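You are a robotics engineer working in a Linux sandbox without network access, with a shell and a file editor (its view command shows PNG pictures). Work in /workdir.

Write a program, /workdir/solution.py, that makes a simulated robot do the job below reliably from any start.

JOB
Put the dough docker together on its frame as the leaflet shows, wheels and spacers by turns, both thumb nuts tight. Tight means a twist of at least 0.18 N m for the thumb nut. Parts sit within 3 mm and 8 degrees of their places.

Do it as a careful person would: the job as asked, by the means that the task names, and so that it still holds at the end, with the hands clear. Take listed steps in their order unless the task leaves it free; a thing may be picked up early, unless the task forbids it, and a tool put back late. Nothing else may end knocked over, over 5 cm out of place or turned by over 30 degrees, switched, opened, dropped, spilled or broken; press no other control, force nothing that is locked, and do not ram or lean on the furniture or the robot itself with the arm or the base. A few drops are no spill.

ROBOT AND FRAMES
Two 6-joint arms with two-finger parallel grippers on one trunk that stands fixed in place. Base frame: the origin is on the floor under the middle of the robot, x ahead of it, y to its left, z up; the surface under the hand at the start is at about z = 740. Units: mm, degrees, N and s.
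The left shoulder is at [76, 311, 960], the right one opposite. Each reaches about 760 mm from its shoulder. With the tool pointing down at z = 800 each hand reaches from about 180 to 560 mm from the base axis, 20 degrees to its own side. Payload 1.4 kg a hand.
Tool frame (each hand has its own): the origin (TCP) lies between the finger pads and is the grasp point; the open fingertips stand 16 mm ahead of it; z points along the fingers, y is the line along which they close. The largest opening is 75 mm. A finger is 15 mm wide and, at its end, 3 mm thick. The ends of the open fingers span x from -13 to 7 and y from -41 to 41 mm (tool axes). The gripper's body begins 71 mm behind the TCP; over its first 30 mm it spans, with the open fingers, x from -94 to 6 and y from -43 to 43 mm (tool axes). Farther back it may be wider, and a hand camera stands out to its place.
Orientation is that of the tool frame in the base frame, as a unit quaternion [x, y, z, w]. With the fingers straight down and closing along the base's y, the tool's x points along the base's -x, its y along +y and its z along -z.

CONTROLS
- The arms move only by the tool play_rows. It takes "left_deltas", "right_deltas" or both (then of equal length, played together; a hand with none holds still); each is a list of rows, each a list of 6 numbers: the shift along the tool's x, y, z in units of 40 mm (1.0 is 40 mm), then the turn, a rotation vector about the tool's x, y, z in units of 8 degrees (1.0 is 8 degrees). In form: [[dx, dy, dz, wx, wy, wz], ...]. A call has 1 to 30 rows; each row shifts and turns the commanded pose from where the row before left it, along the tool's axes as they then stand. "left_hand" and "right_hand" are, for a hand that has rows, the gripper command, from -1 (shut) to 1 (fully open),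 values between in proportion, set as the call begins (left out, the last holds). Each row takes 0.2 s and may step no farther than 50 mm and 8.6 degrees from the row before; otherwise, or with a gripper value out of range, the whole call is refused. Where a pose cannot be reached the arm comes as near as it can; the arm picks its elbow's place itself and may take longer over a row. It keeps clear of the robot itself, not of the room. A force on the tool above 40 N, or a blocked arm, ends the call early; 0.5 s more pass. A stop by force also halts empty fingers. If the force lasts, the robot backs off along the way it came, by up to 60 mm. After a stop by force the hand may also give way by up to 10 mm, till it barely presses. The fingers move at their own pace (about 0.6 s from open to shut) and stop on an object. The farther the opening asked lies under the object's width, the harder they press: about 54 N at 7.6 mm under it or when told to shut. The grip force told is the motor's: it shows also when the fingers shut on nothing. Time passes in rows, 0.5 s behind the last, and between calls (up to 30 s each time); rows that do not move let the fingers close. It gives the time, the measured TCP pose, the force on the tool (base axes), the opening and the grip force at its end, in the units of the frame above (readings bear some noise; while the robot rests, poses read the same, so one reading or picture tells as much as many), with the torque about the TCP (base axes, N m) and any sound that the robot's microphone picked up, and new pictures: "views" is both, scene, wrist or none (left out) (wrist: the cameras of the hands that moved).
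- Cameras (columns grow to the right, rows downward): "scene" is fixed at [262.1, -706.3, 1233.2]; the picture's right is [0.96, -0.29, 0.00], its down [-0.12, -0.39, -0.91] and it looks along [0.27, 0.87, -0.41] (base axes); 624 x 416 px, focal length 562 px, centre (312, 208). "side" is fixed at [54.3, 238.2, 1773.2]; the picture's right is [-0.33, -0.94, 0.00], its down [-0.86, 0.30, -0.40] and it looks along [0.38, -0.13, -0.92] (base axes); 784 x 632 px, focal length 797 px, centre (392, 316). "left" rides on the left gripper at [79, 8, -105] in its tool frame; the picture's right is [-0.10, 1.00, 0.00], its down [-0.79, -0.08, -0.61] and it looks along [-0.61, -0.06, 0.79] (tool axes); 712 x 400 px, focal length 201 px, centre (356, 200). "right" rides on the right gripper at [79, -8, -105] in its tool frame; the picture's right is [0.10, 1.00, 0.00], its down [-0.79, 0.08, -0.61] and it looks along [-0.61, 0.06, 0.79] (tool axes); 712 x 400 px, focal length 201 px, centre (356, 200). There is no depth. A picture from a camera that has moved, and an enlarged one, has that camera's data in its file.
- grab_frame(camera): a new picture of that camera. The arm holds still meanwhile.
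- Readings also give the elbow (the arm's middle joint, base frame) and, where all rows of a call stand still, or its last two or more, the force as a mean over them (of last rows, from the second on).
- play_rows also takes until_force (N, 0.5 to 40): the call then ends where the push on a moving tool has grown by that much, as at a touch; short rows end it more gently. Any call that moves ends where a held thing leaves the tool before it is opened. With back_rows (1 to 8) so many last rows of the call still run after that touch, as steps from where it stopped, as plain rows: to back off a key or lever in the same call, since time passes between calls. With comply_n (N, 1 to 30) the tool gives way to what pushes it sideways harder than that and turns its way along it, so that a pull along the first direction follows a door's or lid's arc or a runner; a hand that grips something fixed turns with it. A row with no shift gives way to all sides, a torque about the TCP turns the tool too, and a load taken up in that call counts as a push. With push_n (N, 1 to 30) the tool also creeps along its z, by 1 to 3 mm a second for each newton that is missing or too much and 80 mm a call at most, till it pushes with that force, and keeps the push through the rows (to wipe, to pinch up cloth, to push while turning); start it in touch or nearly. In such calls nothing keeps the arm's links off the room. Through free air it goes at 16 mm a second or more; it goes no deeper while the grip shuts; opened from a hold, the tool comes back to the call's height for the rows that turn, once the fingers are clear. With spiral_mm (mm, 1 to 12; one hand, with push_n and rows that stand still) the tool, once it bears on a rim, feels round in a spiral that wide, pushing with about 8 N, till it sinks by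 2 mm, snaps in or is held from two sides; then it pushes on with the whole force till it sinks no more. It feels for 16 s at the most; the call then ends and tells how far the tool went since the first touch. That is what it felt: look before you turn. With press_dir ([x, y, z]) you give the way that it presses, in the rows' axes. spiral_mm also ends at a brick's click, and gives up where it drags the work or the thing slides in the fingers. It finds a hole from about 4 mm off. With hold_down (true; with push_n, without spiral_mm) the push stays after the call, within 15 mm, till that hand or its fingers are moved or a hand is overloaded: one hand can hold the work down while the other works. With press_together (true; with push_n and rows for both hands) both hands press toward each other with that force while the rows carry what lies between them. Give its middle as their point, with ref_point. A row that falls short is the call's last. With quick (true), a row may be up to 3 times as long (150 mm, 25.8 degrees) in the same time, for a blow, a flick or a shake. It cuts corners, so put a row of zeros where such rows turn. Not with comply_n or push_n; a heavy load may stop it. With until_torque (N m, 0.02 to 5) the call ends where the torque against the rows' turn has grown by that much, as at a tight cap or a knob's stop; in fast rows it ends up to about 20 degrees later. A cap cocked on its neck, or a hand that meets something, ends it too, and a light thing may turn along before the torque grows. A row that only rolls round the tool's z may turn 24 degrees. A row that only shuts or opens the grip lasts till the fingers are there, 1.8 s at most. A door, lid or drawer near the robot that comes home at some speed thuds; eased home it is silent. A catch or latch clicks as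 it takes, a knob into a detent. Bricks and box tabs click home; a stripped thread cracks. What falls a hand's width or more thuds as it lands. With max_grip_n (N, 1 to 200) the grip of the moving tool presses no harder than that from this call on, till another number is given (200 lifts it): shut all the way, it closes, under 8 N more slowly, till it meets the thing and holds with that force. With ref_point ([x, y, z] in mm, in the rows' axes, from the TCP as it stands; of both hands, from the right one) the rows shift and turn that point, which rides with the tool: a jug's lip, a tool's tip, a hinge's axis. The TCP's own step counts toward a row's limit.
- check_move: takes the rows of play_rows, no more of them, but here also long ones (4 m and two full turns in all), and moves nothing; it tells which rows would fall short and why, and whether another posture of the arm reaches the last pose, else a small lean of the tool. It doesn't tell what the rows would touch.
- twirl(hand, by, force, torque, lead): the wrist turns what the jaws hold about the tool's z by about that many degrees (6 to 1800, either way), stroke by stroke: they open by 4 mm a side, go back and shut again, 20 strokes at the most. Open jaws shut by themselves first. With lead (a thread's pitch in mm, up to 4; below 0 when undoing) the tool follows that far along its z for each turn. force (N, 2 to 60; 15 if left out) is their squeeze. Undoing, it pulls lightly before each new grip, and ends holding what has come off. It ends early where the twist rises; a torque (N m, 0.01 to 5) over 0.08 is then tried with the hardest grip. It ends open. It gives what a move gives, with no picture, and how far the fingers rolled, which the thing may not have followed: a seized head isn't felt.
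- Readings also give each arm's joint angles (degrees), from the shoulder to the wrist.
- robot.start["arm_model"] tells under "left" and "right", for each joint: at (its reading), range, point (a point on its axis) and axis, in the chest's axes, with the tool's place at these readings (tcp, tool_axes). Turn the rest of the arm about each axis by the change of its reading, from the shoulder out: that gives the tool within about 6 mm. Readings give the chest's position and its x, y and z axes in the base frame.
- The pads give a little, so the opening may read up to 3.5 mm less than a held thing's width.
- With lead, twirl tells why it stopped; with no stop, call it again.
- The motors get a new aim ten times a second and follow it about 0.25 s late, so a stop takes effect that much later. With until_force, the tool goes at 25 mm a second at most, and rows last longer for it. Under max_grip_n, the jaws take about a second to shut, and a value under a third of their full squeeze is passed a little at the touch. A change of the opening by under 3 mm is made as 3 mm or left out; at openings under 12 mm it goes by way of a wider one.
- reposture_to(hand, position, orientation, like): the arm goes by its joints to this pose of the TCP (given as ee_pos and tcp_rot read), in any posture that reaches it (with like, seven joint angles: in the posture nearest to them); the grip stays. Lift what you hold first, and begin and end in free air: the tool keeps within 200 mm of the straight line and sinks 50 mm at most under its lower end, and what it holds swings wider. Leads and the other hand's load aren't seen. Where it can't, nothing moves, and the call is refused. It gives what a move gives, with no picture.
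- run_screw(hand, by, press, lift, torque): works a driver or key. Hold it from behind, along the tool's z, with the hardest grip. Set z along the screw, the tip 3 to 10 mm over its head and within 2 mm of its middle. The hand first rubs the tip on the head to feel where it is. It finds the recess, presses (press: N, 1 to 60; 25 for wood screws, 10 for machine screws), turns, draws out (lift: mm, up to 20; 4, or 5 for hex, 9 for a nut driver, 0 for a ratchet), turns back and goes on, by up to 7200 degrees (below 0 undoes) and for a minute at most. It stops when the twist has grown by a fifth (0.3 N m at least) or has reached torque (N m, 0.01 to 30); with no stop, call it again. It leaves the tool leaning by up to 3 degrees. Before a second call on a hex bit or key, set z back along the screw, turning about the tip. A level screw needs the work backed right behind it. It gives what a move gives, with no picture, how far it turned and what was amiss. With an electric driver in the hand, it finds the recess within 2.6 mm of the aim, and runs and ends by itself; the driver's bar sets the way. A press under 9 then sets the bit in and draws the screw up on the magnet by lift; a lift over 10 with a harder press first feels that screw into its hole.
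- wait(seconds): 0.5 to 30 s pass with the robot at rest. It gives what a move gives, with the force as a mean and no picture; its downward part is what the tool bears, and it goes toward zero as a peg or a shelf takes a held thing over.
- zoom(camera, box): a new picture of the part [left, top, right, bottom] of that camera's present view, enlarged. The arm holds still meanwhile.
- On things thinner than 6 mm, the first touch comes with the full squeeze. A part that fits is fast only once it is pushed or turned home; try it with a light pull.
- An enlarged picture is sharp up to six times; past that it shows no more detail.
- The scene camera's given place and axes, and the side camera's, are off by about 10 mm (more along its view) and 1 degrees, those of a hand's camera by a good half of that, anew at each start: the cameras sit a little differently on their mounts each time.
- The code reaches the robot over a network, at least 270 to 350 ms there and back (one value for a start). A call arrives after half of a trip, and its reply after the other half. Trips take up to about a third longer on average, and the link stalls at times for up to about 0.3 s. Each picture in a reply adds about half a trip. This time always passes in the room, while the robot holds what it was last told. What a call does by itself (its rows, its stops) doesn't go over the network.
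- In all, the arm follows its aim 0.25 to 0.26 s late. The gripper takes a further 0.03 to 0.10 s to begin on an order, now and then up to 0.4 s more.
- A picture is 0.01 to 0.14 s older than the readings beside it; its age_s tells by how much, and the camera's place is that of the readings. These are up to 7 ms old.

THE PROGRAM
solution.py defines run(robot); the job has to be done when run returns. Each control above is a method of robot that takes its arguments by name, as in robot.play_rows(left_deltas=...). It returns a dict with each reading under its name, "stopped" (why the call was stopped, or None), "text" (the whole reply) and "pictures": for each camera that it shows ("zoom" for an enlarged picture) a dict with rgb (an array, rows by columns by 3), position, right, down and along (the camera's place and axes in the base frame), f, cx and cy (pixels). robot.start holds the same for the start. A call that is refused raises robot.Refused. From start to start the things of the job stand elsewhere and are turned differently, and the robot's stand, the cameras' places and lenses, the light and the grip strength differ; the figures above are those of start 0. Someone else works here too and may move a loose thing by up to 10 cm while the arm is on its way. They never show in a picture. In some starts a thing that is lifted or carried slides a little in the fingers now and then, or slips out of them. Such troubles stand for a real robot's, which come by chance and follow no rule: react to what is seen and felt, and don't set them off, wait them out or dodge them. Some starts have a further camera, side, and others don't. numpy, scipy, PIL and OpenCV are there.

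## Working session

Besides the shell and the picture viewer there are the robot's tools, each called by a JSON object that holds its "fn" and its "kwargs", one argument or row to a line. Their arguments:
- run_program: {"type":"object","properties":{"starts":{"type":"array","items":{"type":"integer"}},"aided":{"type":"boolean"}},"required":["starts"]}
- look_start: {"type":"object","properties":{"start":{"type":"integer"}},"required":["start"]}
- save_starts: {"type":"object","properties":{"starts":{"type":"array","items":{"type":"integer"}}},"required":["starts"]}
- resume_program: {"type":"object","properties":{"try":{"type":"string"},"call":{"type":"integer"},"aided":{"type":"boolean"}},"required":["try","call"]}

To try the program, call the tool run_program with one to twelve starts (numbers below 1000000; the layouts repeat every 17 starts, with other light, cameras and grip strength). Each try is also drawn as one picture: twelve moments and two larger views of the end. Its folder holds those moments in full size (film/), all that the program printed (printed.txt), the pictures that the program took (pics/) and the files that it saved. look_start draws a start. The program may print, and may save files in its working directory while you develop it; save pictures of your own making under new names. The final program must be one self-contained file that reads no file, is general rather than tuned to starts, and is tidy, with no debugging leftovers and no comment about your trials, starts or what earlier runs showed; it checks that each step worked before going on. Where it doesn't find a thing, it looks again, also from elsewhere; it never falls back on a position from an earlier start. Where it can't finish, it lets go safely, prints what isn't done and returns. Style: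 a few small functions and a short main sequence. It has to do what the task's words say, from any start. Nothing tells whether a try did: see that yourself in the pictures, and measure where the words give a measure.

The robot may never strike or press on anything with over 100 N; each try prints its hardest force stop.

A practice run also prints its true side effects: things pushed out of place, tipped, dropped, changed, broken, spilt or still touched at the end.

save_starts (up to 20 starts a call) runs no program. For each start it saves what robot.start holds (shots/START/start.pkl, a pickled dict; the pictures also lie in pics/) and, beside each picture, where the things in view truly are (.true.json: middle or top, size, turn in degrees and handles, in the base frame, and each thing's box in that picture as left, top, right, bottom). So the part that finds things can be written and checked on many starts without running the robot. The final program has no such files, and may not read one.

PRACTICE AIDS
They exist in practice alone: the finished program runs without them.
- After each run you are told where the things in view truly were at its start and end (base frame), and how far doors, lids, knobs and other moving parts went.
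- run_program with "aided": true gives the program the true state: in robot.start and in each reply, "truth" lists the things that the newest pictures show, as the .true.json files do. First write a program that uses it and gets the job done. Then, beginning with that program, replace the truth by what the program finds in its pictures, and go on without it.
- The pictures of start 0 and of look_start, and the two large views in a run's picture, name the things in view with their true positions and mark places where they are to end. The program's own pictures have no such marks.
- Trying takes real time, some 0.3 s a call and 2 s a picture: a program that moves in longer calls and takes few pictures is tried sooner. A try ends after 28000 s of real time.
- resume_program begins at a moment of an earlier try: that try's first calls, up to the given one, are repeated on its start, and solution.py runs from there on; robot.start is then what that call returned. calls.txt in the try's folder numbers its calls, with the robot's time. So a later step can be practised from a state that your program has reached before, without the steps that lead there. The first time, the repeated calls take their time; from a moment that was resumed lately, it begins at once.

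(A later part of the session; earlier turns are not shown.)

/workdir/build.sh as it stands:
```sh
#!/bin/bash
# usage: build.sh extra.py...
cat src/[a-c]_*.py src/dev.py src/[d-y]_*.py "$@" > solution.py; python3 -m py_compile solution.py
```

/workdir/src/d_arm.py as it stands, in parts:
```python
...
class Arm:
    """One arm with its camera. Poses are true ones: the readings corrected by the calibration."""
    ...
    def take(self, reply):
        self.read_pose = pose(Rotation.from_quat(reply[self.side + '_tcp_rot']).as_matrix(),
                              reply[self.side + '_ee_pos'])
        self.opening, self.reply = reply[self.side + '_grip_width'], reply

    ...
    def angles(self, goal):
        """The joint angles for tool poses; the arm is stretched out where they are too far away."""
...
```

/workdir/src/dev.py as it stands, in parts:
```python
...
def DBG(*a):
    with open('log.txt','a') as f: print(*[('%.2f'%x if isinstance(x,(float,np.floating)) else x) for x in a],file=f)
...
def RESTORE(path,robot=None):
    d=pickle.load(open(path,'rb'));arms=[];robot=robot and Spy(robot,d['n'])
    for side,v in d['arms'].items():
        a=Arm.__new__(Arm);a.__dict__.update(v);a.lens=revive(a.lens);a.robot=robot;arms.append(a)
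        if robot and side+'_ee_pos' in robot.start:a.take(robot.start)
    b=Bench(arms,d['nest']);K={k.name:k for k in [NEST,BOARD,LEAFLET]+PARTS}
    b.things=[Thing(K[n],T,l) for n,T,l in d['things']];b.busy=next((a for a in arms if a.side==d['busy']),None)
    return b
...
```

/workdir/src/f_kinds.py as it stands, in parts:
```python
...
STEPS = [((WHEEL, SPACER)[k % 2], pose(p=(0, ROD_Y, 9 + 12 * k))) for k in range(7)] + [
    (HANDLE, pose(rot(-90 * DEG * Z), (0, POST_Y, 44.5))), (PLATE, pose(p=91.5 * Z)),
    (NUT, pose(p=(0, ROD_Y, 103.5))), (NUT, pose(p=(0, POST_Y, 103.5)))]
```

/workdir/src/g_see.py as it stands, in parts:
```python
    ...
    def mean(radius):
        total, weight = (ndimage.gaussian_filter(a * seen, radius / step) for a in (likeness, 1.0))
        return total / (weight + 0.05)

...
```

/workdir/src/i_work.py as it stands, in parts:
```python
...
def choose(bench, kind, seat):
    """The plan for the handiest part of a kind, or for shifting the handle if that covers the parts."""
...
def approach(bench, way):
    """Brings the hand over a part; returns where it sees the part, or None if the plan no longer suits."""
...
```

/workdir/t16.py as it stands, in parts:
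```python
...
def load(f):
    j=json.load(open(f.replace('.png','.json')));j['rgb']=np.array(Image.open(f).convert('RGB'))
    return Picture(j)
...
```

```bash
cd /workdir; sed -n '280,320p' runs/013_start11/calls.txt | cut -c1-260; ls runs/013_start11/film; ls runs/013_start11/v*hand*
```

```text
280 445.1 s play_rows
281 445.5 s zoom
282 447.4 s play_rows
283 451.9 s play_rows
284 452.2 s zoom
285 452.8 s zoom
286 454.2 s play_rows
287 455.5 s play_rows
288 455.8 s zoom
289 456.4 s zoom
290 458.4 s play_rows
291 459.4 s play_rows
292 460.5 s play_rows
293 463.1 s play_rows
294 464.8 s play_rows
295 466.4 s play_rows
296 467.6 s play_rows
297 468.0 s zoom
298 468.5 s zoom
299 469.1 s zoom
300 470.5 s play_rows
301 471.8 s play_rows
302 472.1 s zoom
303 472.6 s zoom
304 474.5 s play_rows
305 475.5 s play_rows
306 476.5 s play_rows
307 479.6 s play_rows
308 481.3 s play_rows
309 482.9 s play_rows
310 489.7 s play_rows
311 493.8 s play_rows
312 494.1 s zoom
313 494.7 s zoom
314 496.2 s play_rows
315 497.6 s play_rows
316 498.1 s zoom
317 500.2 s play_rows
318 501.2 s play_rows
319 502.2 s play_rows
320 505.1 s play_rows
00_0s.png
01_24s.png
02_47s.png
03_80s.png
04_110s.png
05_139s.png
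06_177s.png
07_223s.png
08_277s.png
09_361s.png
10_452s.png
11_548s.png
runs/013_start11/v005_id_handl.jpg
runs/013_start11/v080_id_handl.jpg
runs/013_start11/v081_m_handl.jpg
runs/013_start11/v082_id_handl.jpg
runs/013_start11/v083_m_handl.jpg
runs/013_start11/v084_id_handl.jpg
runs/013_start11/v085_m_handl.jpg
runs/013_start11/v086_id_handl.jpg
runs/013_start11/v087_m_handl.jpg
runs/013_start11/v088_id_handl.jpg
runs/013_start11/v089_m_handl.jpg
```

View /workdir/runs/013_start11/film.png

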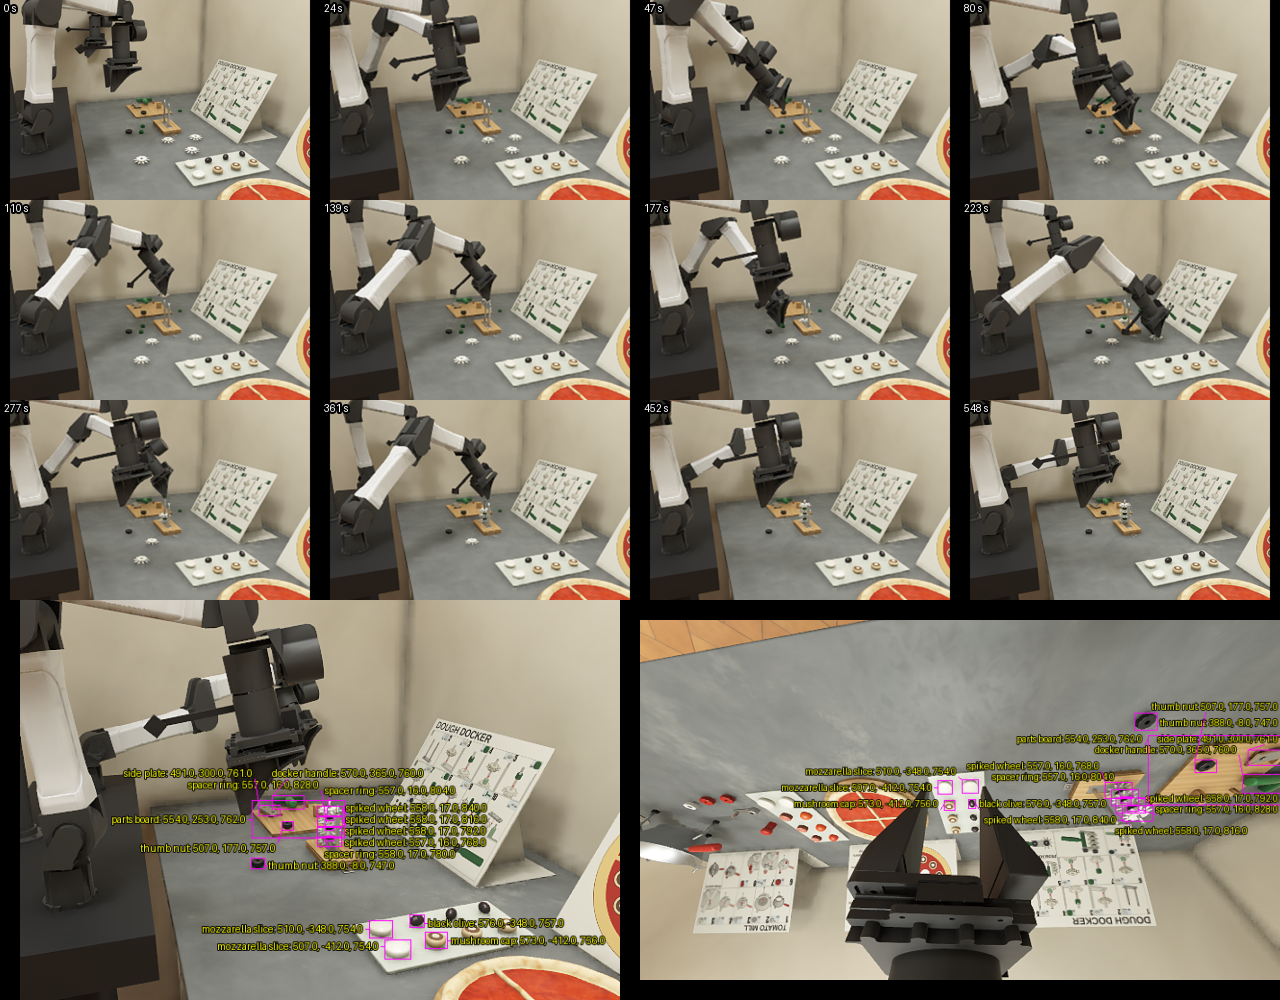

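```bash
cd /workdir; cat > exp12.py <<'E'
def run(robot):
    bench=RESTORE('/workdir/runs/013_start11/cp_step6.pkl',robot)
    old=Arm.command
    def cmd(s,rows,*a,**k):
        r=old(s,rows,*a,**k);DBG(len(rows),'miss',s.miss,'q',np.degrees(s.angles(s.read_pose)),'tgt',np.degrees(s.target),'sag',np.degrees(s.sag),s.reply['text'].split('\n')[0][:300]);return r
    Arm.command=cmd
    kind,seat=STEPS[7]
    way=choose(bench,kind,seat);seen=approach(bench,way)
    DBG(way.arm.reply['text']);DBG(np.degrees(way.arm.limits))
    try:take(bench,way,seen)
    except Trouble as t:DBG(t)
E
./build.sh exp12.py
```

```text
(no output)
```

{"fn": "resume_program", "kwargs": {
  "try": "runs/013_start11",
  "call": 282,
  "aided": true
}}

```text
start 11: the program ran to its end; ended at 463 s after 11 calls; force stops 0; side effects: none; picture: runs/014_start11/film.png
truly, at the start (base frame, mm): spiked wheel middle [515.0, -138.0, 746.0], turned -106.0 degrees; spacer ring middle [438.0, -23.0, 746.0], turned -55.0 degrees; spiked wheel middle [629.0, -149.0, 746.0], turned -62.0 degrees; spacer ring middle [462.0, 40.0, 746.0], turned -131.0 degrees; spiked wheel middle [374.0, -254.0, 746.0], turned 86.0 degrees; spacer ring middle [704.0, 179.0, 746.0], turned 107.0 degrees; spiked wheel middle [566.0, -246.0, 746.0], turned 171.0 degrees; docker handle middle [570.0, 364.0, 760.0], turned -100.0 degrees; side plate middle [503.0, 302.0, 761.0], turned -89.0 degrees; thumb nut middle [388.0, -8.0, 747.0], turned -22.0 degrees; thumb nut middle [507.0, 177.0, 757.0], turned 61.0 degrees; mozzarella slice middle [510.0, -348.0, 754.0], turned -30.0 degrees; dough docker frame middle [557.0, -10.0, 810.0], turned -90.0 degrees; mozzarella slice middle [507.0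, -412.0, 754.0], turned 30.0 degrees; black olive middle [576.0, -348.0, 757.0], turned 7.0 degrees; parts board middle [554.0, 253.0, 762.0], turned -89.0 degrees
truly, at the end (base frame, mm): spiked wheel middle [558.0, 17.0, 840.0], turned -96.0 degrees; spacer ring middle [558.0, 17.0, 780.0], turned -25.0 degrees; spiked wheel middle [558.0, 17.0, 792.0], turned -83.0 degrees; spacer ring middle [557.0, 16.0, 804.0], turned -101.0 degrees; spiked wheel middle [558.0, 17.0, 816.0], turned 157.0 degrees; spacer ring middle [557.0, 16.0, 828.0], turned 79.0 degrees; spiked wheel middle [557.0, 16.0, 768.0], turned -179.0 degrees; docker handle middle [570.0, 364.0, 760.0], turned -100.0 degrees; side plate middle [503.0, 302.0, 761.0], turned -89.0 degrees; thumb nut middle [388.0, -8.0, 747.0], turned -22.0 degrees; thumb nut middle [507.0, 177.0, 757.0], turned 61.0 degrees; parts board middle [554.0, 253.0, 762.0], turned -89.0 degrees; mozzarella slice middle [510.0, -348.0, 754.0], turned -30.0 degrees; mozzarella slice middle [507.0, -412.0, 754.0], turned 30.0 degrees; black olive middle [576.0, -348.0, 757.0], turned 7.0 degrees; mushroom cap middle [573.0, -412.0, 756.0], turned 67.0 degrees
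```

```bash
cd /workdir; cat runs/014_start11/log.txt | cut -c1-420
```

```text
21 miss [ 21.01 -12.93  93.67] q [  -5.33   57.33   34.39   79.89   75.05 -103.61] tgt [  -7.67   64.01   42.73   74.99   73.68 -110.04] sag [ 0.23 -0.41  0.11  0.13  0.29  0.19] time: 451.9
  identify handle [562.68 421.27] 0.96 [562.55 421.12 749.93]
  neighbour board 0.99 [1.04 1.08 2.18]
  approach [-0.13 -0.15 -1.1 ] 1.09 cost 1.87
time: 451.9
left_ee_pos: [592.8, 348.4, 913.6]
left_tcp_rot: [0.754, 0.64, -0.016, 0.148]
left_ft_force: [-8.2, -1.4, -3.2]
left_wrist_torque: [0.09, -0.51, 0.01]
left_grip_width: 33.2
left_grasp_force: 0.0
left_joint angles: [-5.4, 57.2, 0.0, 34.6, 79.8, 75.0, -103.7]
left_elbow: [300.9, 323.1, 1103.1]
left hand out of reach, approached as far as the arm can: row 18 (row 18: joint 4 at its end (1 is at the shoulder); short by 15.0 mm and 4.0 degrees)
right_ee_pos: [297.5, -349.6, 995.6]
right_tcp_rot: [0.129, 0.986, 0.007, 0.106]
right_ft_force: [-0.9, -0.8, 0.0]
right_wrist_torque: [0.0, -0.05, 0.01]
right_grip_width: 43.5
right_grasp_force: 0.0
right_joint angles: [-13.5, -7.9, 0.0, 107.6, 68.3, 87.9, 1.7]
right_elbow: [44.0, -296.1, 1220.9]
left joints allow a turn about the tool's z of: [10.0, 0.0]
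chest position: [-0.1, -0.1, 960.0]
chest axes: [[1.0, 0.0, 0.0], [0.0, 1.0, 0.0], [0.0, 0.0, 1.0]]
[[-148.  -88.   24.  -88.    2. -118.]
 [ 173.  118.  175.   88.  178.  118.]]
2 miss [-13.12 -11.38  85.56] q [  -6.48   55.19   45.27   79.08   73.61 -104.64] tgt [  -8.06   64.99   46.13   70.74   72.64 -110.57] sag [-0.33  0.15  0.67 -0.43 -0.27 -0.37] time: 454.8
2 miss [-16.95  -9.61  76.69] q [  -7.02   55.31   49.4    75.9    72.87 -105.26] tgt [  -8.06   65.61   47.21   69.04   72.64 -110.57] sag [-0.89  0.71  1.23 -0.99 -0.83 -0.93] time: 456.1
  measure handle 0.96 [ 0.87  0.09 -0.93] [-1.11 -0.14 -0.2 ]
5 miss [-12.17  -6.1   81.68] q [  -7.38   56.78   48.48   74.96   72.84 -106.14] tgt [  -7.88   68.55   44.44   69.85   73.17 -110.67] sag [-1.45  1.27  0.67 -1.55 -1.02 -1.49] time: 458.4
1 miss [-9.61 -2.15 77.49] q [  -7.72   57.59   47.89   74.7    73.13 -107.13] tgt [  -7.88   68.55   44.46   69.9    73.17 -110.68] sag [-1.85  1.83  0.11 -2.11 -0.75 -2.05] time: 459.4
1 miss [-6.12 -0.54 74.08] q [  -7.83   57.46   48.89   72.93   73.18 -107.18] tgt [  -7.88   68.54   44.47   69.94   73.17 -110.7 ] sag [-1.98  2.39 -0.45 -2.67 -0.72 -2.61] time: 460.6
  at hold [-6.12 -0.54 74.08]
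6 miss [-6.32  0.55 74.46] q [  -7.89   57.9    47.98   73.76   73.41 -107.62] tgt [  -7.88   68.54   44.47   69.94   73.17 -110.7 ] sag [-2.02  2.95 -1.01 -3.23 -0.73 -3.17] time: 463.2
  width 0.00
the fingers missed the handle
```

```bash
cd /workdir; cat > stat.sh <<'E'
#!/bin/bash
# per part: sightings, pecks, shoulder tries
for f in runs/$1/log.txt; do echo -n "$(basename $(dirname $f)): "; awk '/^plan/{a=$3} /descent cost/{g=$5;h=$7;s=0;p=0;l=0;m=0} /  sight/{s++} /  peck/{p++} /  lower 1[0-9] /{l++} /  lower (2[0-9]|[3-9][0-9])[ .]/{if($3>0)m++} /TROUBLE/{printf "[T %s %s %s %s] ",$3,$4,$5,$6} /SEATED/{printf "%s%s g%d h%d s%d p%d l%d m%d | ",substr($2,1,2),a,g,h,s,p,l,m} END{print ""}' $f; done
E
chmod +x stat.sh; ./stat.sh '013_*'; grep -h SEATED runs/013_*/log.txt | cut -c1-60 | paste - - - -; python3 -c "
import pickle;d=pickle.load(open('shots/1/start.pkl','rb'));print(d['arm_model']['left']['range'])"
```

```text
013_start11: [T wheel is no longer] whr g25 h0 s3 p1 l7 m0 | spl g1 h-29 s2 p1 l1 m0 | whr g1 h-11 s2 p1 l1 m0 | spl g1 h-29 s3 p1 l1 m1 | whr g1 h12 s3 p1 l5 m0 | spl g1 h-29 s2 p1 l1 m0 | whl g1 h-31 s3 p1 l1 m0 | [T fingers missed the handle] [T fingers missed the handle] [T fingers missed the handle] [T handle is not where] [T fingers missed the handle] 
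013_start2: whl g9 h-42 s3 p1 l2 m0 | spr g1 h-5 s6 p1 l2 m0 | whr g1 h-1 s2 p1 l1 m0 | spr g1 h15 s8 p3 l1 m0 | whr g1 h6 s4 p1 l3 m0 | spl g1 h-35 s3 p1 l2 m0 | [T wheel is no longer] whr g1 h18 s5 p3 l3 m0 | [T handle is not where] [T handle was found where] [T handle was found where] [T handle was found where] [T handle was found where] 
013_start3: whl g9 h-44 s4 p1 l2 m0 | spr g1 h-2 s4 p1 l8 m0 | whr g1 h0 s5 p2 l1 m6 | [T spacer is no longer] spr g1 h16 s9 p3 l1 m0 | whr g1 h12 s4 p1 l3 m0 | spr g1 h28 s10 p2 l2 m0 | whr g1 h14 s3 p1 l7 m0 | [T handle is not where] [T handle is no longer] [T fingers missed the handle] [T fingers missed the handle] [T fingers missed the handle] 
013_start7: whl g9 h-44 s2 p1 l1 m0 | spr g1 h-2 s2 p1 l1 m0 | whr g1 h0 s6 p1 l2 m1 | spr g1 h15 s6 p2 l3 m0 | whr g1 h10 s4 p1 l8 m0 | spl g1 h-38 s8 p1 l1 m3 | whr g1 h18 s5 p2 l1 m0 | [T handle is not where] [T handle is no longer] [T handle is not where] [T handle is no longer] [T handle is not where] 
SEATED wheel [-3.08 -0.59 -0.31] t 153.50	SEATED spacer [-0.81  0.06 -0.13] t 201.80	SEATED wheel [ 0.36  1.32 -0.56] t 248.70	SEATED spacer [ 2.21 -0.47  0.08] t 296.50
SEATED wheel [-0.93  0.85 -0.02] t 358.70	SEATED spacer [ 0.57 -0.35 -0.96] t 400.20	SEATED wheel [ 2.11  0.3  -0.75] t 445.10	SEATED wheel [-0.9   0.09 -0.12] t 133.00
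SEATED spacer [ 1.01 -0.69  0.01] t 198.00	SEATED wheel [-0.48  0.13  0.18] t 242.20	SEATED spacer [ 0.5   0.83 -0.34] t 312.90	SEATED wheel [ 0.18  0.12 -0.18] t 364.00
SEATED spacer [-0.61 -0.22 -0.4 ] t 411.10	SEATED wheel [-0.85  0.63 -0.1 ] t 490.20	SEATED wheel [-0.33 -0.59  0.42] t 133.20	SEATED spacer [-2.1   0.78 -0.34] t 204.40
SEATED wheel [ 0.84 -0.53 -0.25] t 276.40	SEATED spacer [ 0.29  0.16 -0.27] t 351.00	SEATED wheel [-0.71  0.43  0.04] t 401.60	SEATED spacer [-1.11 -0.29 -0.13] t 481.80
SEATED wheel [ 0.8  -0.53 -0.35] t 540.20	SEATED wheel [ 0.88  0.94 -0.  ] t 118.90	SEATED spacer [-0.19  0.1  -0.01] t 170.30	SEATED wheel [0.1  0.26 0.12] t 229.90
SEATED spacer [ 0.1   0.16 -0.57] t 292.70	SEATED wheel [-0.96  0.05 -0.46] t 355.20	SEATED spacer [ 0.42  0.59 -0.71] t 423.60	SEATED wheel [0.02 0.34 0.02] t 482.20
[[-148.0, 173.0], [-88.0, 118.0], [0.0, 0.0], [2.0, 175.0], [-88.0, 88.0], [2.0, 178.0], [-118.0, 118.0]]
```

```bash
cd /workdir; sed -n '/CHECKPOINT step0/,/CHECKPOINT step6/p' runs/013_start3/log.txt | grep -v "measure\|identify\|neighbour\|approach\|at hold\|width" | cut -c1-130 | head -110
```

```text
CHECKPOINT step0 call 103 time 136.50
plan sp@420,24 r c1.5 t37 h33 t 136.50
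  descent cost 1.46 gap 1.00 heading -2.04
  sight 0.99 [ 1.54 -2.07  1.61] error [-2.09  0.04 14.12] ('true', [-3.0, 27.0, 77.0], 'tilts', 0, 0)
  sight 0.93 [ 1.59 -2.99  1.48] error [0.82 1.82 2.42] ('true', [0.0, 28.0, 65.0], 'tilts', 0, 0)
  sight 0.94 [ 1.96 -3.36  1.3 ] error [ 1.01 -0.02  2.57] ('true', [0.0, 26.0, 65.0], 'tilts', 0, 0)
  peck [-0.02  0.57 -5.8 ]
  lower 17 0 [  2.62   0.68 -13.14] [0.0, -0.2, 1.9]
  sight 0.85 [ 3.32 -2.97  1.63] error [  1.4    0.45 -13.12] ('true', [1.0, 26.0, 50.0], 'tilts', 0, 1)
  lower 17 1 [  1.34   0.96 -13.28] [0.0, -0.4, 2.5]
  lower 17 2 [  2.27   0.06 -13.17] [-0.1, -0.3, 2.3]
  lower 17 3 [  2.05   0.89 -13.66] [-4.9, -3.8, 1.7]
  lower 17 4 [  0.94   1.16 -13.28] [0.5, -0.3, 2.1]
  lower 17 5 [  1.86   0.49 -13.36] [-2.5, -1.0, 1.1]
  lower 17 6 [  1.65   1.77 -13.17] [-0.5, 0.1, 2.0]
  lower 17 7 [  0.82  -0.14 -13.4 ] [-0.8, 0.1, 1.6]
SEATED spacer [-2.1   0.78 -0.34] t 204.40
CHECKPOINT step1 call 146 time 207.70
plan wh@537,-196 r c0.9 t37 h22 t 207.70
  descent cost 1.15 gap 1.00 heading -0.74
  sight 0.99 [ 0.96 -1.27  1.52] error [ 1.38  3.37 12.78] ('true', [2.0, 29.0, 75.0], 'tilts', 0, 0)
  sight 0.96 [ 1.11 -2.81  1.76] error [-0.35  1.25  3.5 ] ('true', [0.0, 27.0, 66.0], 'tilts', 0, 0)
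  peck [ 2.86  3.03 -0.28]
  sight 0.99 [ 1.36 -3.11  1.46] error [0.52 1.3  3.77] ('true', [1.0, 27.0, 66.0], 'tilts', 0, 0)
  sight 0.99 [ 1.36 -2.36  1.25] error [ 0.82 -0.39  5.2 ] ('true', [1.0, 25.0, 67.0], 'tilts', 0, 0)
  peck [-0.03 -0.9  -6.42]
  lower 17 0 [ -0.42   1.44 -14.55] [2.7, 1.2, 0.8]
  lower 24 0 [ -0.4   -0.24 -21.4 ] [-0.7, 0.5, 0.4]
  lower 36 0 [ -0.25  -0.07 -33.48] [0.2, 0.4, 0.0]
  lower 50 0 [ -0.47  -0.61 -46.83] [-0.4, 0.7, 1.0]
  sight 0.85 [ 1.17 -2.13  1.6 ] error [  0.25  -0.52 -46.74] ('true', [0.0, 25.0, 16.0], 'tilts', 0, 0)
  lower 50 1 [  0.58  -0.22 -45.01] [2.0, 1.6, 0.4]
  lower 50 2 [ -0.27   0.61 -46.41] [3.1, 1.7, 0.8]
  lower 50 3 [  0.64  -0.23 -45.92] [-0.7, 0.2, 0.5]
  lower 50 4 [ -0.48  -0.29 -46.72] [-0.9, -1.2, 0.3]
  lower 50 5 [  1.25  -0.95 -46.1 ] [-0.4, -0.2, 0.6]
  lower 50 6 [  0.39  -0.73 -48.54] [-4.6, -2.1, 1.3]
  lower 66 0 [  0.71  -0.67 -63.52] [2.2, 2.2, -0.3]
  lower 79.50 0 [  0.55  -0.54 -77.4 ] [-1.0, 0.3, 0.9]
SEATED wheel [ 0.84 -0.53 -0.25] t 276.40
CHECKPOINT step2 call 196 time 279.40
plan sp@617,-163 r c1.5 t37 h1 t 279.40
TROUBLE a spacer is no longer where it was
plan sp@641,-206 r c1.5 t37 h5 t 285.30
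  descent cost 0.95 gap 1.00 heading 16.10
  sight 0.97 [ 1.34 -1.6   1.12] error [-1.69  2.67 10.28] ('true', [-1.0, 28.0, 73.0], 'tilts', 0, 0)
  sight 0.95 [ 2.14 -2.8   1.14] error [-0.92  2.74  5.06] ('true', [0.0, 28.0, 68.0], 'tilts', 0, 0)
  sight 0.98 [ 1.92 -2.69  0.91] error [ 0.14 -1.7   0.7 ] ('true', [1.0, 24.0, 63.0], 'tilts', 0, 0)
  sight 0.99 [ 1.39 -1.34  1.08] error [ 1.09 -0.89  4.7 ] ('true', [1.0, 25.0, 67.0], 'tilts', 0, 0)
  sight 0.97 [ 1.21 -1.43  1.2 ] error [0.   0.53 4.22] ('true', [0.0, 26.0, 67.0], 'tilts', 0, 0)
  peck [ 2.29  1.25 -0.43]
  sight 0.99 [ 0.98 -1.16  1.25] error [1.29 1.52 6.6 ] ('true', [2.0, 27.0, 69.0], 'tilts', 0, 0)
  sight 0.89 [ 1.05 -1.02  0.7 ] error [0.39 1.27 3.64] ('true', [1.0, 27.0, 66.0], 'tilts', 0, 0)
  sight 0.89 [ 1.5  -1.81  0.76] error [-0.86  0.79  2.08] ('true', [-1.0, 26.0, 64.0], 'tilts', 0, 0)
  peck [ 1.21  0.33 -0.31]
  sight 0.99 [ 2.05 -2.39  1.29] error [0.46 0.27 4.13] ('true', [1.0, 26.0, 67.0], 'tilts', 0, 0)
  peck [-0.26 -0.41 -5.88]
  lower 17 0 [ -0.7   -0.63 -14.57] [0.2, -0.9, 0.1]
  lower 24 0 [ -0.04   0.36 -21.95] [1.6, 0.8, 0.7]
  lower 36 0 [ -0.     0.17 -33.97] [-0.1, 0.7, 0.7]
  lower 50 0 [ -0.03  -0.24 -48.2 ] [0.1, 1.2, 1.0]
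  lower 67.50 0 [  0.    -0.29 -65.46] [1.9, 2.3, 0.1]
SEATED spacer [ 0.29  0.16 -0.27] t 351.00
CHECKPOINT step3 call 255 time 353.70
plan wh@598,-276 r c1.0 t37 h-11 t 353.70
  descent cost 0.83 gap 1.00 heading 12.65
  sight 0.99 [ 1.21 -1.1   1.34] error [-0.95  2.26 14.85] ('true', [0.0, 28.0, 77.0], 'tilts', 3, 0)
  sight 0.97 [ 2.2  -2.62  0.85] error [0.26 1.41 4.27] ('true', [1.0, 27.0, 66.0], 'tilts', 0, 0)
  sight 0.96 [ 2.34 -2.49  0.6 ] error [ 0.09 -0.32  2.9 ] ('true', [1.0, 25.0, 65.0], 'tilts', 0, 0)
  peck [ 0.18 -0.65 -5.79]
  lower 17 0 [  0.64   0.58 -13.06] [-3.1, -1.9, 3.1]
  sight 0.97 [ 2.77 -2.05  1.16] error [  0.92   0.3  -13.02] ('true', [2.0, 26.0, 50.0], 'tilts', 0, 0)
  lower 17 1 [ -0.5    0.74 -13.22] [-3.5, -2.8, 0.4]
  lower 17 2 [ -0.07  -1.03 -16.86] [0.0, 0.0, 0.5]
  lower 24 0 [ -0.77   0.26 -21.54] [-0.1, 0.2, 1.6]
  lower 36 0 [ -1.61   1.47 -34.69] [3.1, 2.2, 0.2]
  lower 50 0 [ -1.27   0.74 -49.83] [-0.5, -0.5, 0.7]
  lower 55.50 0 [ -1.16   0.67 -54.39] [-0.9, 0.2, 0.2]
SEATED wheel [-0.71  0.43  0.04] t 401.60
CHECKPOINT step4 call 289 time 404.20
view left (-25, 250, 1040, 22) ['spacer']
plan sp@546,-225 r c1.6 t37 h-23 t 411.10
  descent cost 0.94 gap 1.00 heading 28.15
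  sight 0.95 [ 1.33 -0.37  0.94] error [-1.62  3.01 16.38] ('true', [-1.0, 29.0, 79.0], 'tilts', 0, 0)
  sight 0.89 [ 2.71 -1.89  0.28] error [-0.18  1.48  2.76] ('true', [1.0, 28.0, 64.0], 'tilts', 0, 0)
  sight 0.93 [ 2.5  -1.65  0.34] error [ 0.62 -0.85  1.59] ('true', [2.0, 25.0, 63.0], 'tilts', 0, 0)
  peck [2.72 2.33 0.33]
  sight 0.93 [ 1.93 -0.52  0.42] error [ 0.22 -1.49  0.57] ('true', [1.0, 25.0, 62.0], 'tilts', 0, 0)
  sight 0.98 [1.2  0.06 0.99] error [1.97 0.77 4.1 ] ('true', [3.0, 27.0, 66.0], 'tilts', 0, 0)
  sight 0.96 [ 1.29 -0.16  0.86] error [-0.4   1.65  5.38] ('true', [0.0, 27.0, 68.0], 'tilts', 0, 0)
  sight 0.87 [ 1.86 -0.58  0.28] error [-1.16  1.16  4.11] ('true', [0.0, 27.0, 66.0], 'tilts', 0, 0)
  sight 0.94 [ 2.41 -1.78  0.75] error [0.75 2.06 4.46] ('true', [2.0, 28.0, 67.0], 'tilts', 0, 0)
  sight 0.95 [ 2.69 -1.69  0.78] error [0.11 0.62 3.72] ('true', [1.0, 27.0, 66.0], 'tilts', 0, 0)
  peck [ 0.71 -1.63 -4.51]
  lower 17 0 [  0.24   0.69 -13.07] [-5.4, -2.6, 1.8]
  sight 0.93 [ 2.77 -0.51  0.88] error [  0.54  -0.15 -12.9 ] ('true', [2.0, 26.0, 50.0], 'tilts', 0, 1)
  lower 17 1 [ -1.48  -0.03 -15.29] [-4.4, -2.2, 0.8]
  lower 24 0 [ -0.51  -0.65 -21.39] [0.6, 0.1, 1.0]
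  lower 36 0 [ -0.74  -0.99 -35.14] [-0.3, 0.0, 0.5]
  lower 43.50 0 [ -0.78  -0.83 -41.75] [0.5, -1.1, 0.5]
SEATED spacer [-1.11 -0.29 -0.13] t 481.80
CHECKPOINT step5 call 353 time 484.10
plan wh@416,-166 r c0.9 t37 h60 t 484.10
  descent cost 0.59 gap 1.00 heading 14.15
  sight 0.99 [ 1.03 -0.86  1.49] error [-0.02  2.11 12.91] ('true', [0.0, 28.0, 75.0], 'tilts', 0, 0)
  sight 0.96 [ 0.33 -0.67  0.99] error [0.52 0.53 3.72] ('true', [1.0, 26.0, 66.0], 'tilts', 0, 0)
  peck [-0.23  0.66 -5.68]
  lower 17 0 [  0.11   0.94 -13.03] [0.5, 0.3, 2.6]
  sight 0.94 [ 0.58 -0.4   1.45] error [  0.35   0.92 -13.09] ('true', [1.0, 27.0, 50.0], 'tilts', 0, 0)
  lower 17 1 [  0.35  -0.27 -13.22] [0.2, 1.3, 2.7]
```

```bash
cd /workdir; cat exp9.py; cut -c1-150 runs/011_start7/log.txt | head -90
```

```text
def run(robot):
    rng=np.random.default_rng(int(robot.start['right_ee_pos'][0]*10))
    log=[]
    a=Arm(robot,'right');l=Arm(robot,'left');park(l);park(a)
    G=pointing([470,-100,960],28*DEG,38*DEG)
    def raw(tag,steps,**o):
        R=a.read_pose[:3,:3];rows=[np.r_[R.T@s[:3]/40,R.T@s[3:]/8] for s in np.array(steps,float)]
        before=a.read_pose.copy();t=a.reply['time']
        try:a.take(robot.play_rows(right_deltas=np.round(rows,7).tolist(),**o))
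        except robot.Refused as e:DBG(tag,e);return
        log.append((tag,np.sum(steps,0),before,a.read_pose.copy(),a.reply['time']-t,a.reply['stopped']))
    def reset():
        a.target=a.aim=a.angles(a.read_pose);a.sag*=0;a.move(shifted(G,25*Z));a.move(G,mm=5)
    d=[0,0,-1.5,0,0,0];z=[0]*6
    for tag,steps,o in(('tiny',[[0,0,-.01,0,0,0]],{}),('d1',[d],{}),('d1zz',[d,z,z],{}),('d5rows',[np.array(d)/5]*5,{}),('uf',[d],dict(until_force=35)),('roll',[[0,0,0,0,0,.01]],{}),('comply',[d],dict(comply_n=30)),('quick',[d],dict(quick=True)),('d5',[np.array(d)*3],{})):
        reset()
        for i in range(12):raw(tag,steps,**o)
    for i in range(4):
        reset();raw('push',[z,z],push_n=1,press_dir=(a.read_pose[:3,:3].T@-Z).tolist())
    reset();P=a.read_pose.copy()
    for i in range(12):
        P=shifted(P,-1.5*Z);before=a.read_pose.copy();t=a.reply['time']
        try:a.take(robot.reposture_to(hand='right',position=P[:3,3].tolist(),orientation=Rotation.from_matrix(P[:3,:3]).as_quat().tolist(),like=list(a.reply['right_joint angles'])))
        except robot.Refused as e:DBG('rep',e);break
        log.append(('rep',np.array(d),before,a.read_pose.copy(),a.reply['time']-t,a.reply['stopped']))
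    reset();data=[]
    for i in range(30):
        c=shifted(G,np.r_[rng.normal(0,1,2),0])
        for up,mm in((14,5),(7,5),(2.5,3),(2.5,3),(-3,1.5)):
            a.move(shifted(c,up*Z),mm=mm);data.append((up,a.target.copy(),a.aim.copy(),a.angles(a.read_pose),a.miss))
    pickle.dump((log,data,{k:v for k,v in a.__dict__.items() if k not in('robot','reply','lens')}),open('log.pkl','wb'))cut: runs/011_start7/log.txt: No such file or directory
```

```bash
cd /workdir; cat > t19.py <<'E'
import pickle,numpy as np
np.set_printoptions(precision=2,suppress=True,linewidth=200)
for s in (7,11):
    log,data,_=pickle.load(open(f'runs/011_start{s}/log.pkl','rb'))
    for tag in dict.fromkeys(l[0] for l in log):
        L=[l for l in log if l[0]==tag];d=np.array([(l[3]-l[2])[:3,3] for l in L])
        c=np.cumsum(d,0);k=np.arange(len(c));res=c-np.array([np.polyval(np.polyfit(k,c[:,i],1),k) for i in range(3)]).T
        print(s,tag.ljust(7),'mean',d.mean(0),'sd',d.std(0),'resid',res.std(0),'dt %.1f'%np.mean([l[4] for l in L]))
E
python3 t19.py
```

```text
7 tiny    mean [-0.03  0.   -0.03] sd [0.04 0.04 0.06] resid [0.03 0.03 0.03] dt 1.0
7 d1      mean [ 0.05  0.03 -1.51] sd [0.59 0.43 0.66] resid [0.4  0.38 0.48] dt 1.1
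7 d1zz    mean [-0.05  0.03 -1.46] sd [0.49 0.31 0.57] resid [0.35 0.19 0.37] dt 1.5
7 d5rows  mean [-0.05 -0.02 -1.41] sd [0.5  0.42 0.77] resid [0.29 0.27 0.6 ] dt 1.8
7 uf      mean [-0.06  0.01 -1.4 ] sd [0.58 0.5  0.59] resid [0.43 0.28 0.43] dt 1.1
7 roll    mean [ 0.03 -0.05 -0.07] sd [0.12 0.17 0.11] resid [0.03 0.   0.03] dt 1.0
7 comply  mean [ 0.12 -0.02 -1.5 ] sd [0.42 0.57 0.32] resid [0.26 0.36 0.28] dt 1.1
7 quick   mean [-0.02  0.09 -1.4 ] sd [0.52 0.47 0.76] resid [0.34 0.27 0.58] dt 1.0
7 d5      mean [-0.13  0.05 -4.53] sd [0.55 0.6  0.73] resid [0.34 0.46 0.45] dt 1.0
7 push    mean [-0.23 -0.05 -4.58] sd [0.27 0.15 0.67] resid [0.17 0.08 0.4 ] dt 1.2
7 rep     mean [-0.03 -0.04 -1.18] sd [0.34 0.35 0.72] resid [0.28 0.27 0.5 ] dt 1.0
11 tiny    mean [-0.03  0.01 -0.04] sd [0.06 0.03 0.08] resid [0.05 0.02 0.06] dt 1.1
11 d1      mean [ 0.1   0.01 -1.36] sd [0.51 0.68 0.49] resid [0.46 0.45 0.35] dt 1.1
11 d1zz    mean [ 0.03 -0.04 -1.56] sd [0.41 0.24 0.69] resid [0.32 0.15 0.42] dt 1.5
11 d5rows  mean [-0.04 -0.11 -1.22] sd [0.53 0.3  0.65] resid [0.37 0.21 0.42] dt 1.9
11 uf      mean [ 0.02  0.09 -1.58] sd [0.6  0.72 1.03] resid [0.48 0.41 0.79] dt 1.0
11 roll    mean [-0.05 -0.02 -0.15] sd [0.24 0.34 0.37] resid [0.22 0.29 0.38] dt 1.1
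11 comply  mean [ 0.05  0.06 -1.41] sd [0.4  0.34 0.39] resid [0.33 0.22 0.35] dt 1.1
11 quick   mean [ 0.09 -0.07 -1.41] sd [0.51 0.58 0.64] resid [0.46 0.34 0.44] dt 1.0
11 d5      mean [-0.03  0.02 -4.43] sd [0.41 0.51 0.83] resid [0.3  0.34 0.54] dt 1.1
11 push    mean [-0.03 -0.12 -4.5 ] sd [0.19 0.25 0.7 ] resid [0.1  0.11 0.47] dt 1.3
11 rep     mean [-0.02  0.1  -1.18] sd [0.24 0.31 0.44] resid [0.14 0.25 0.36] dt 1.1
```

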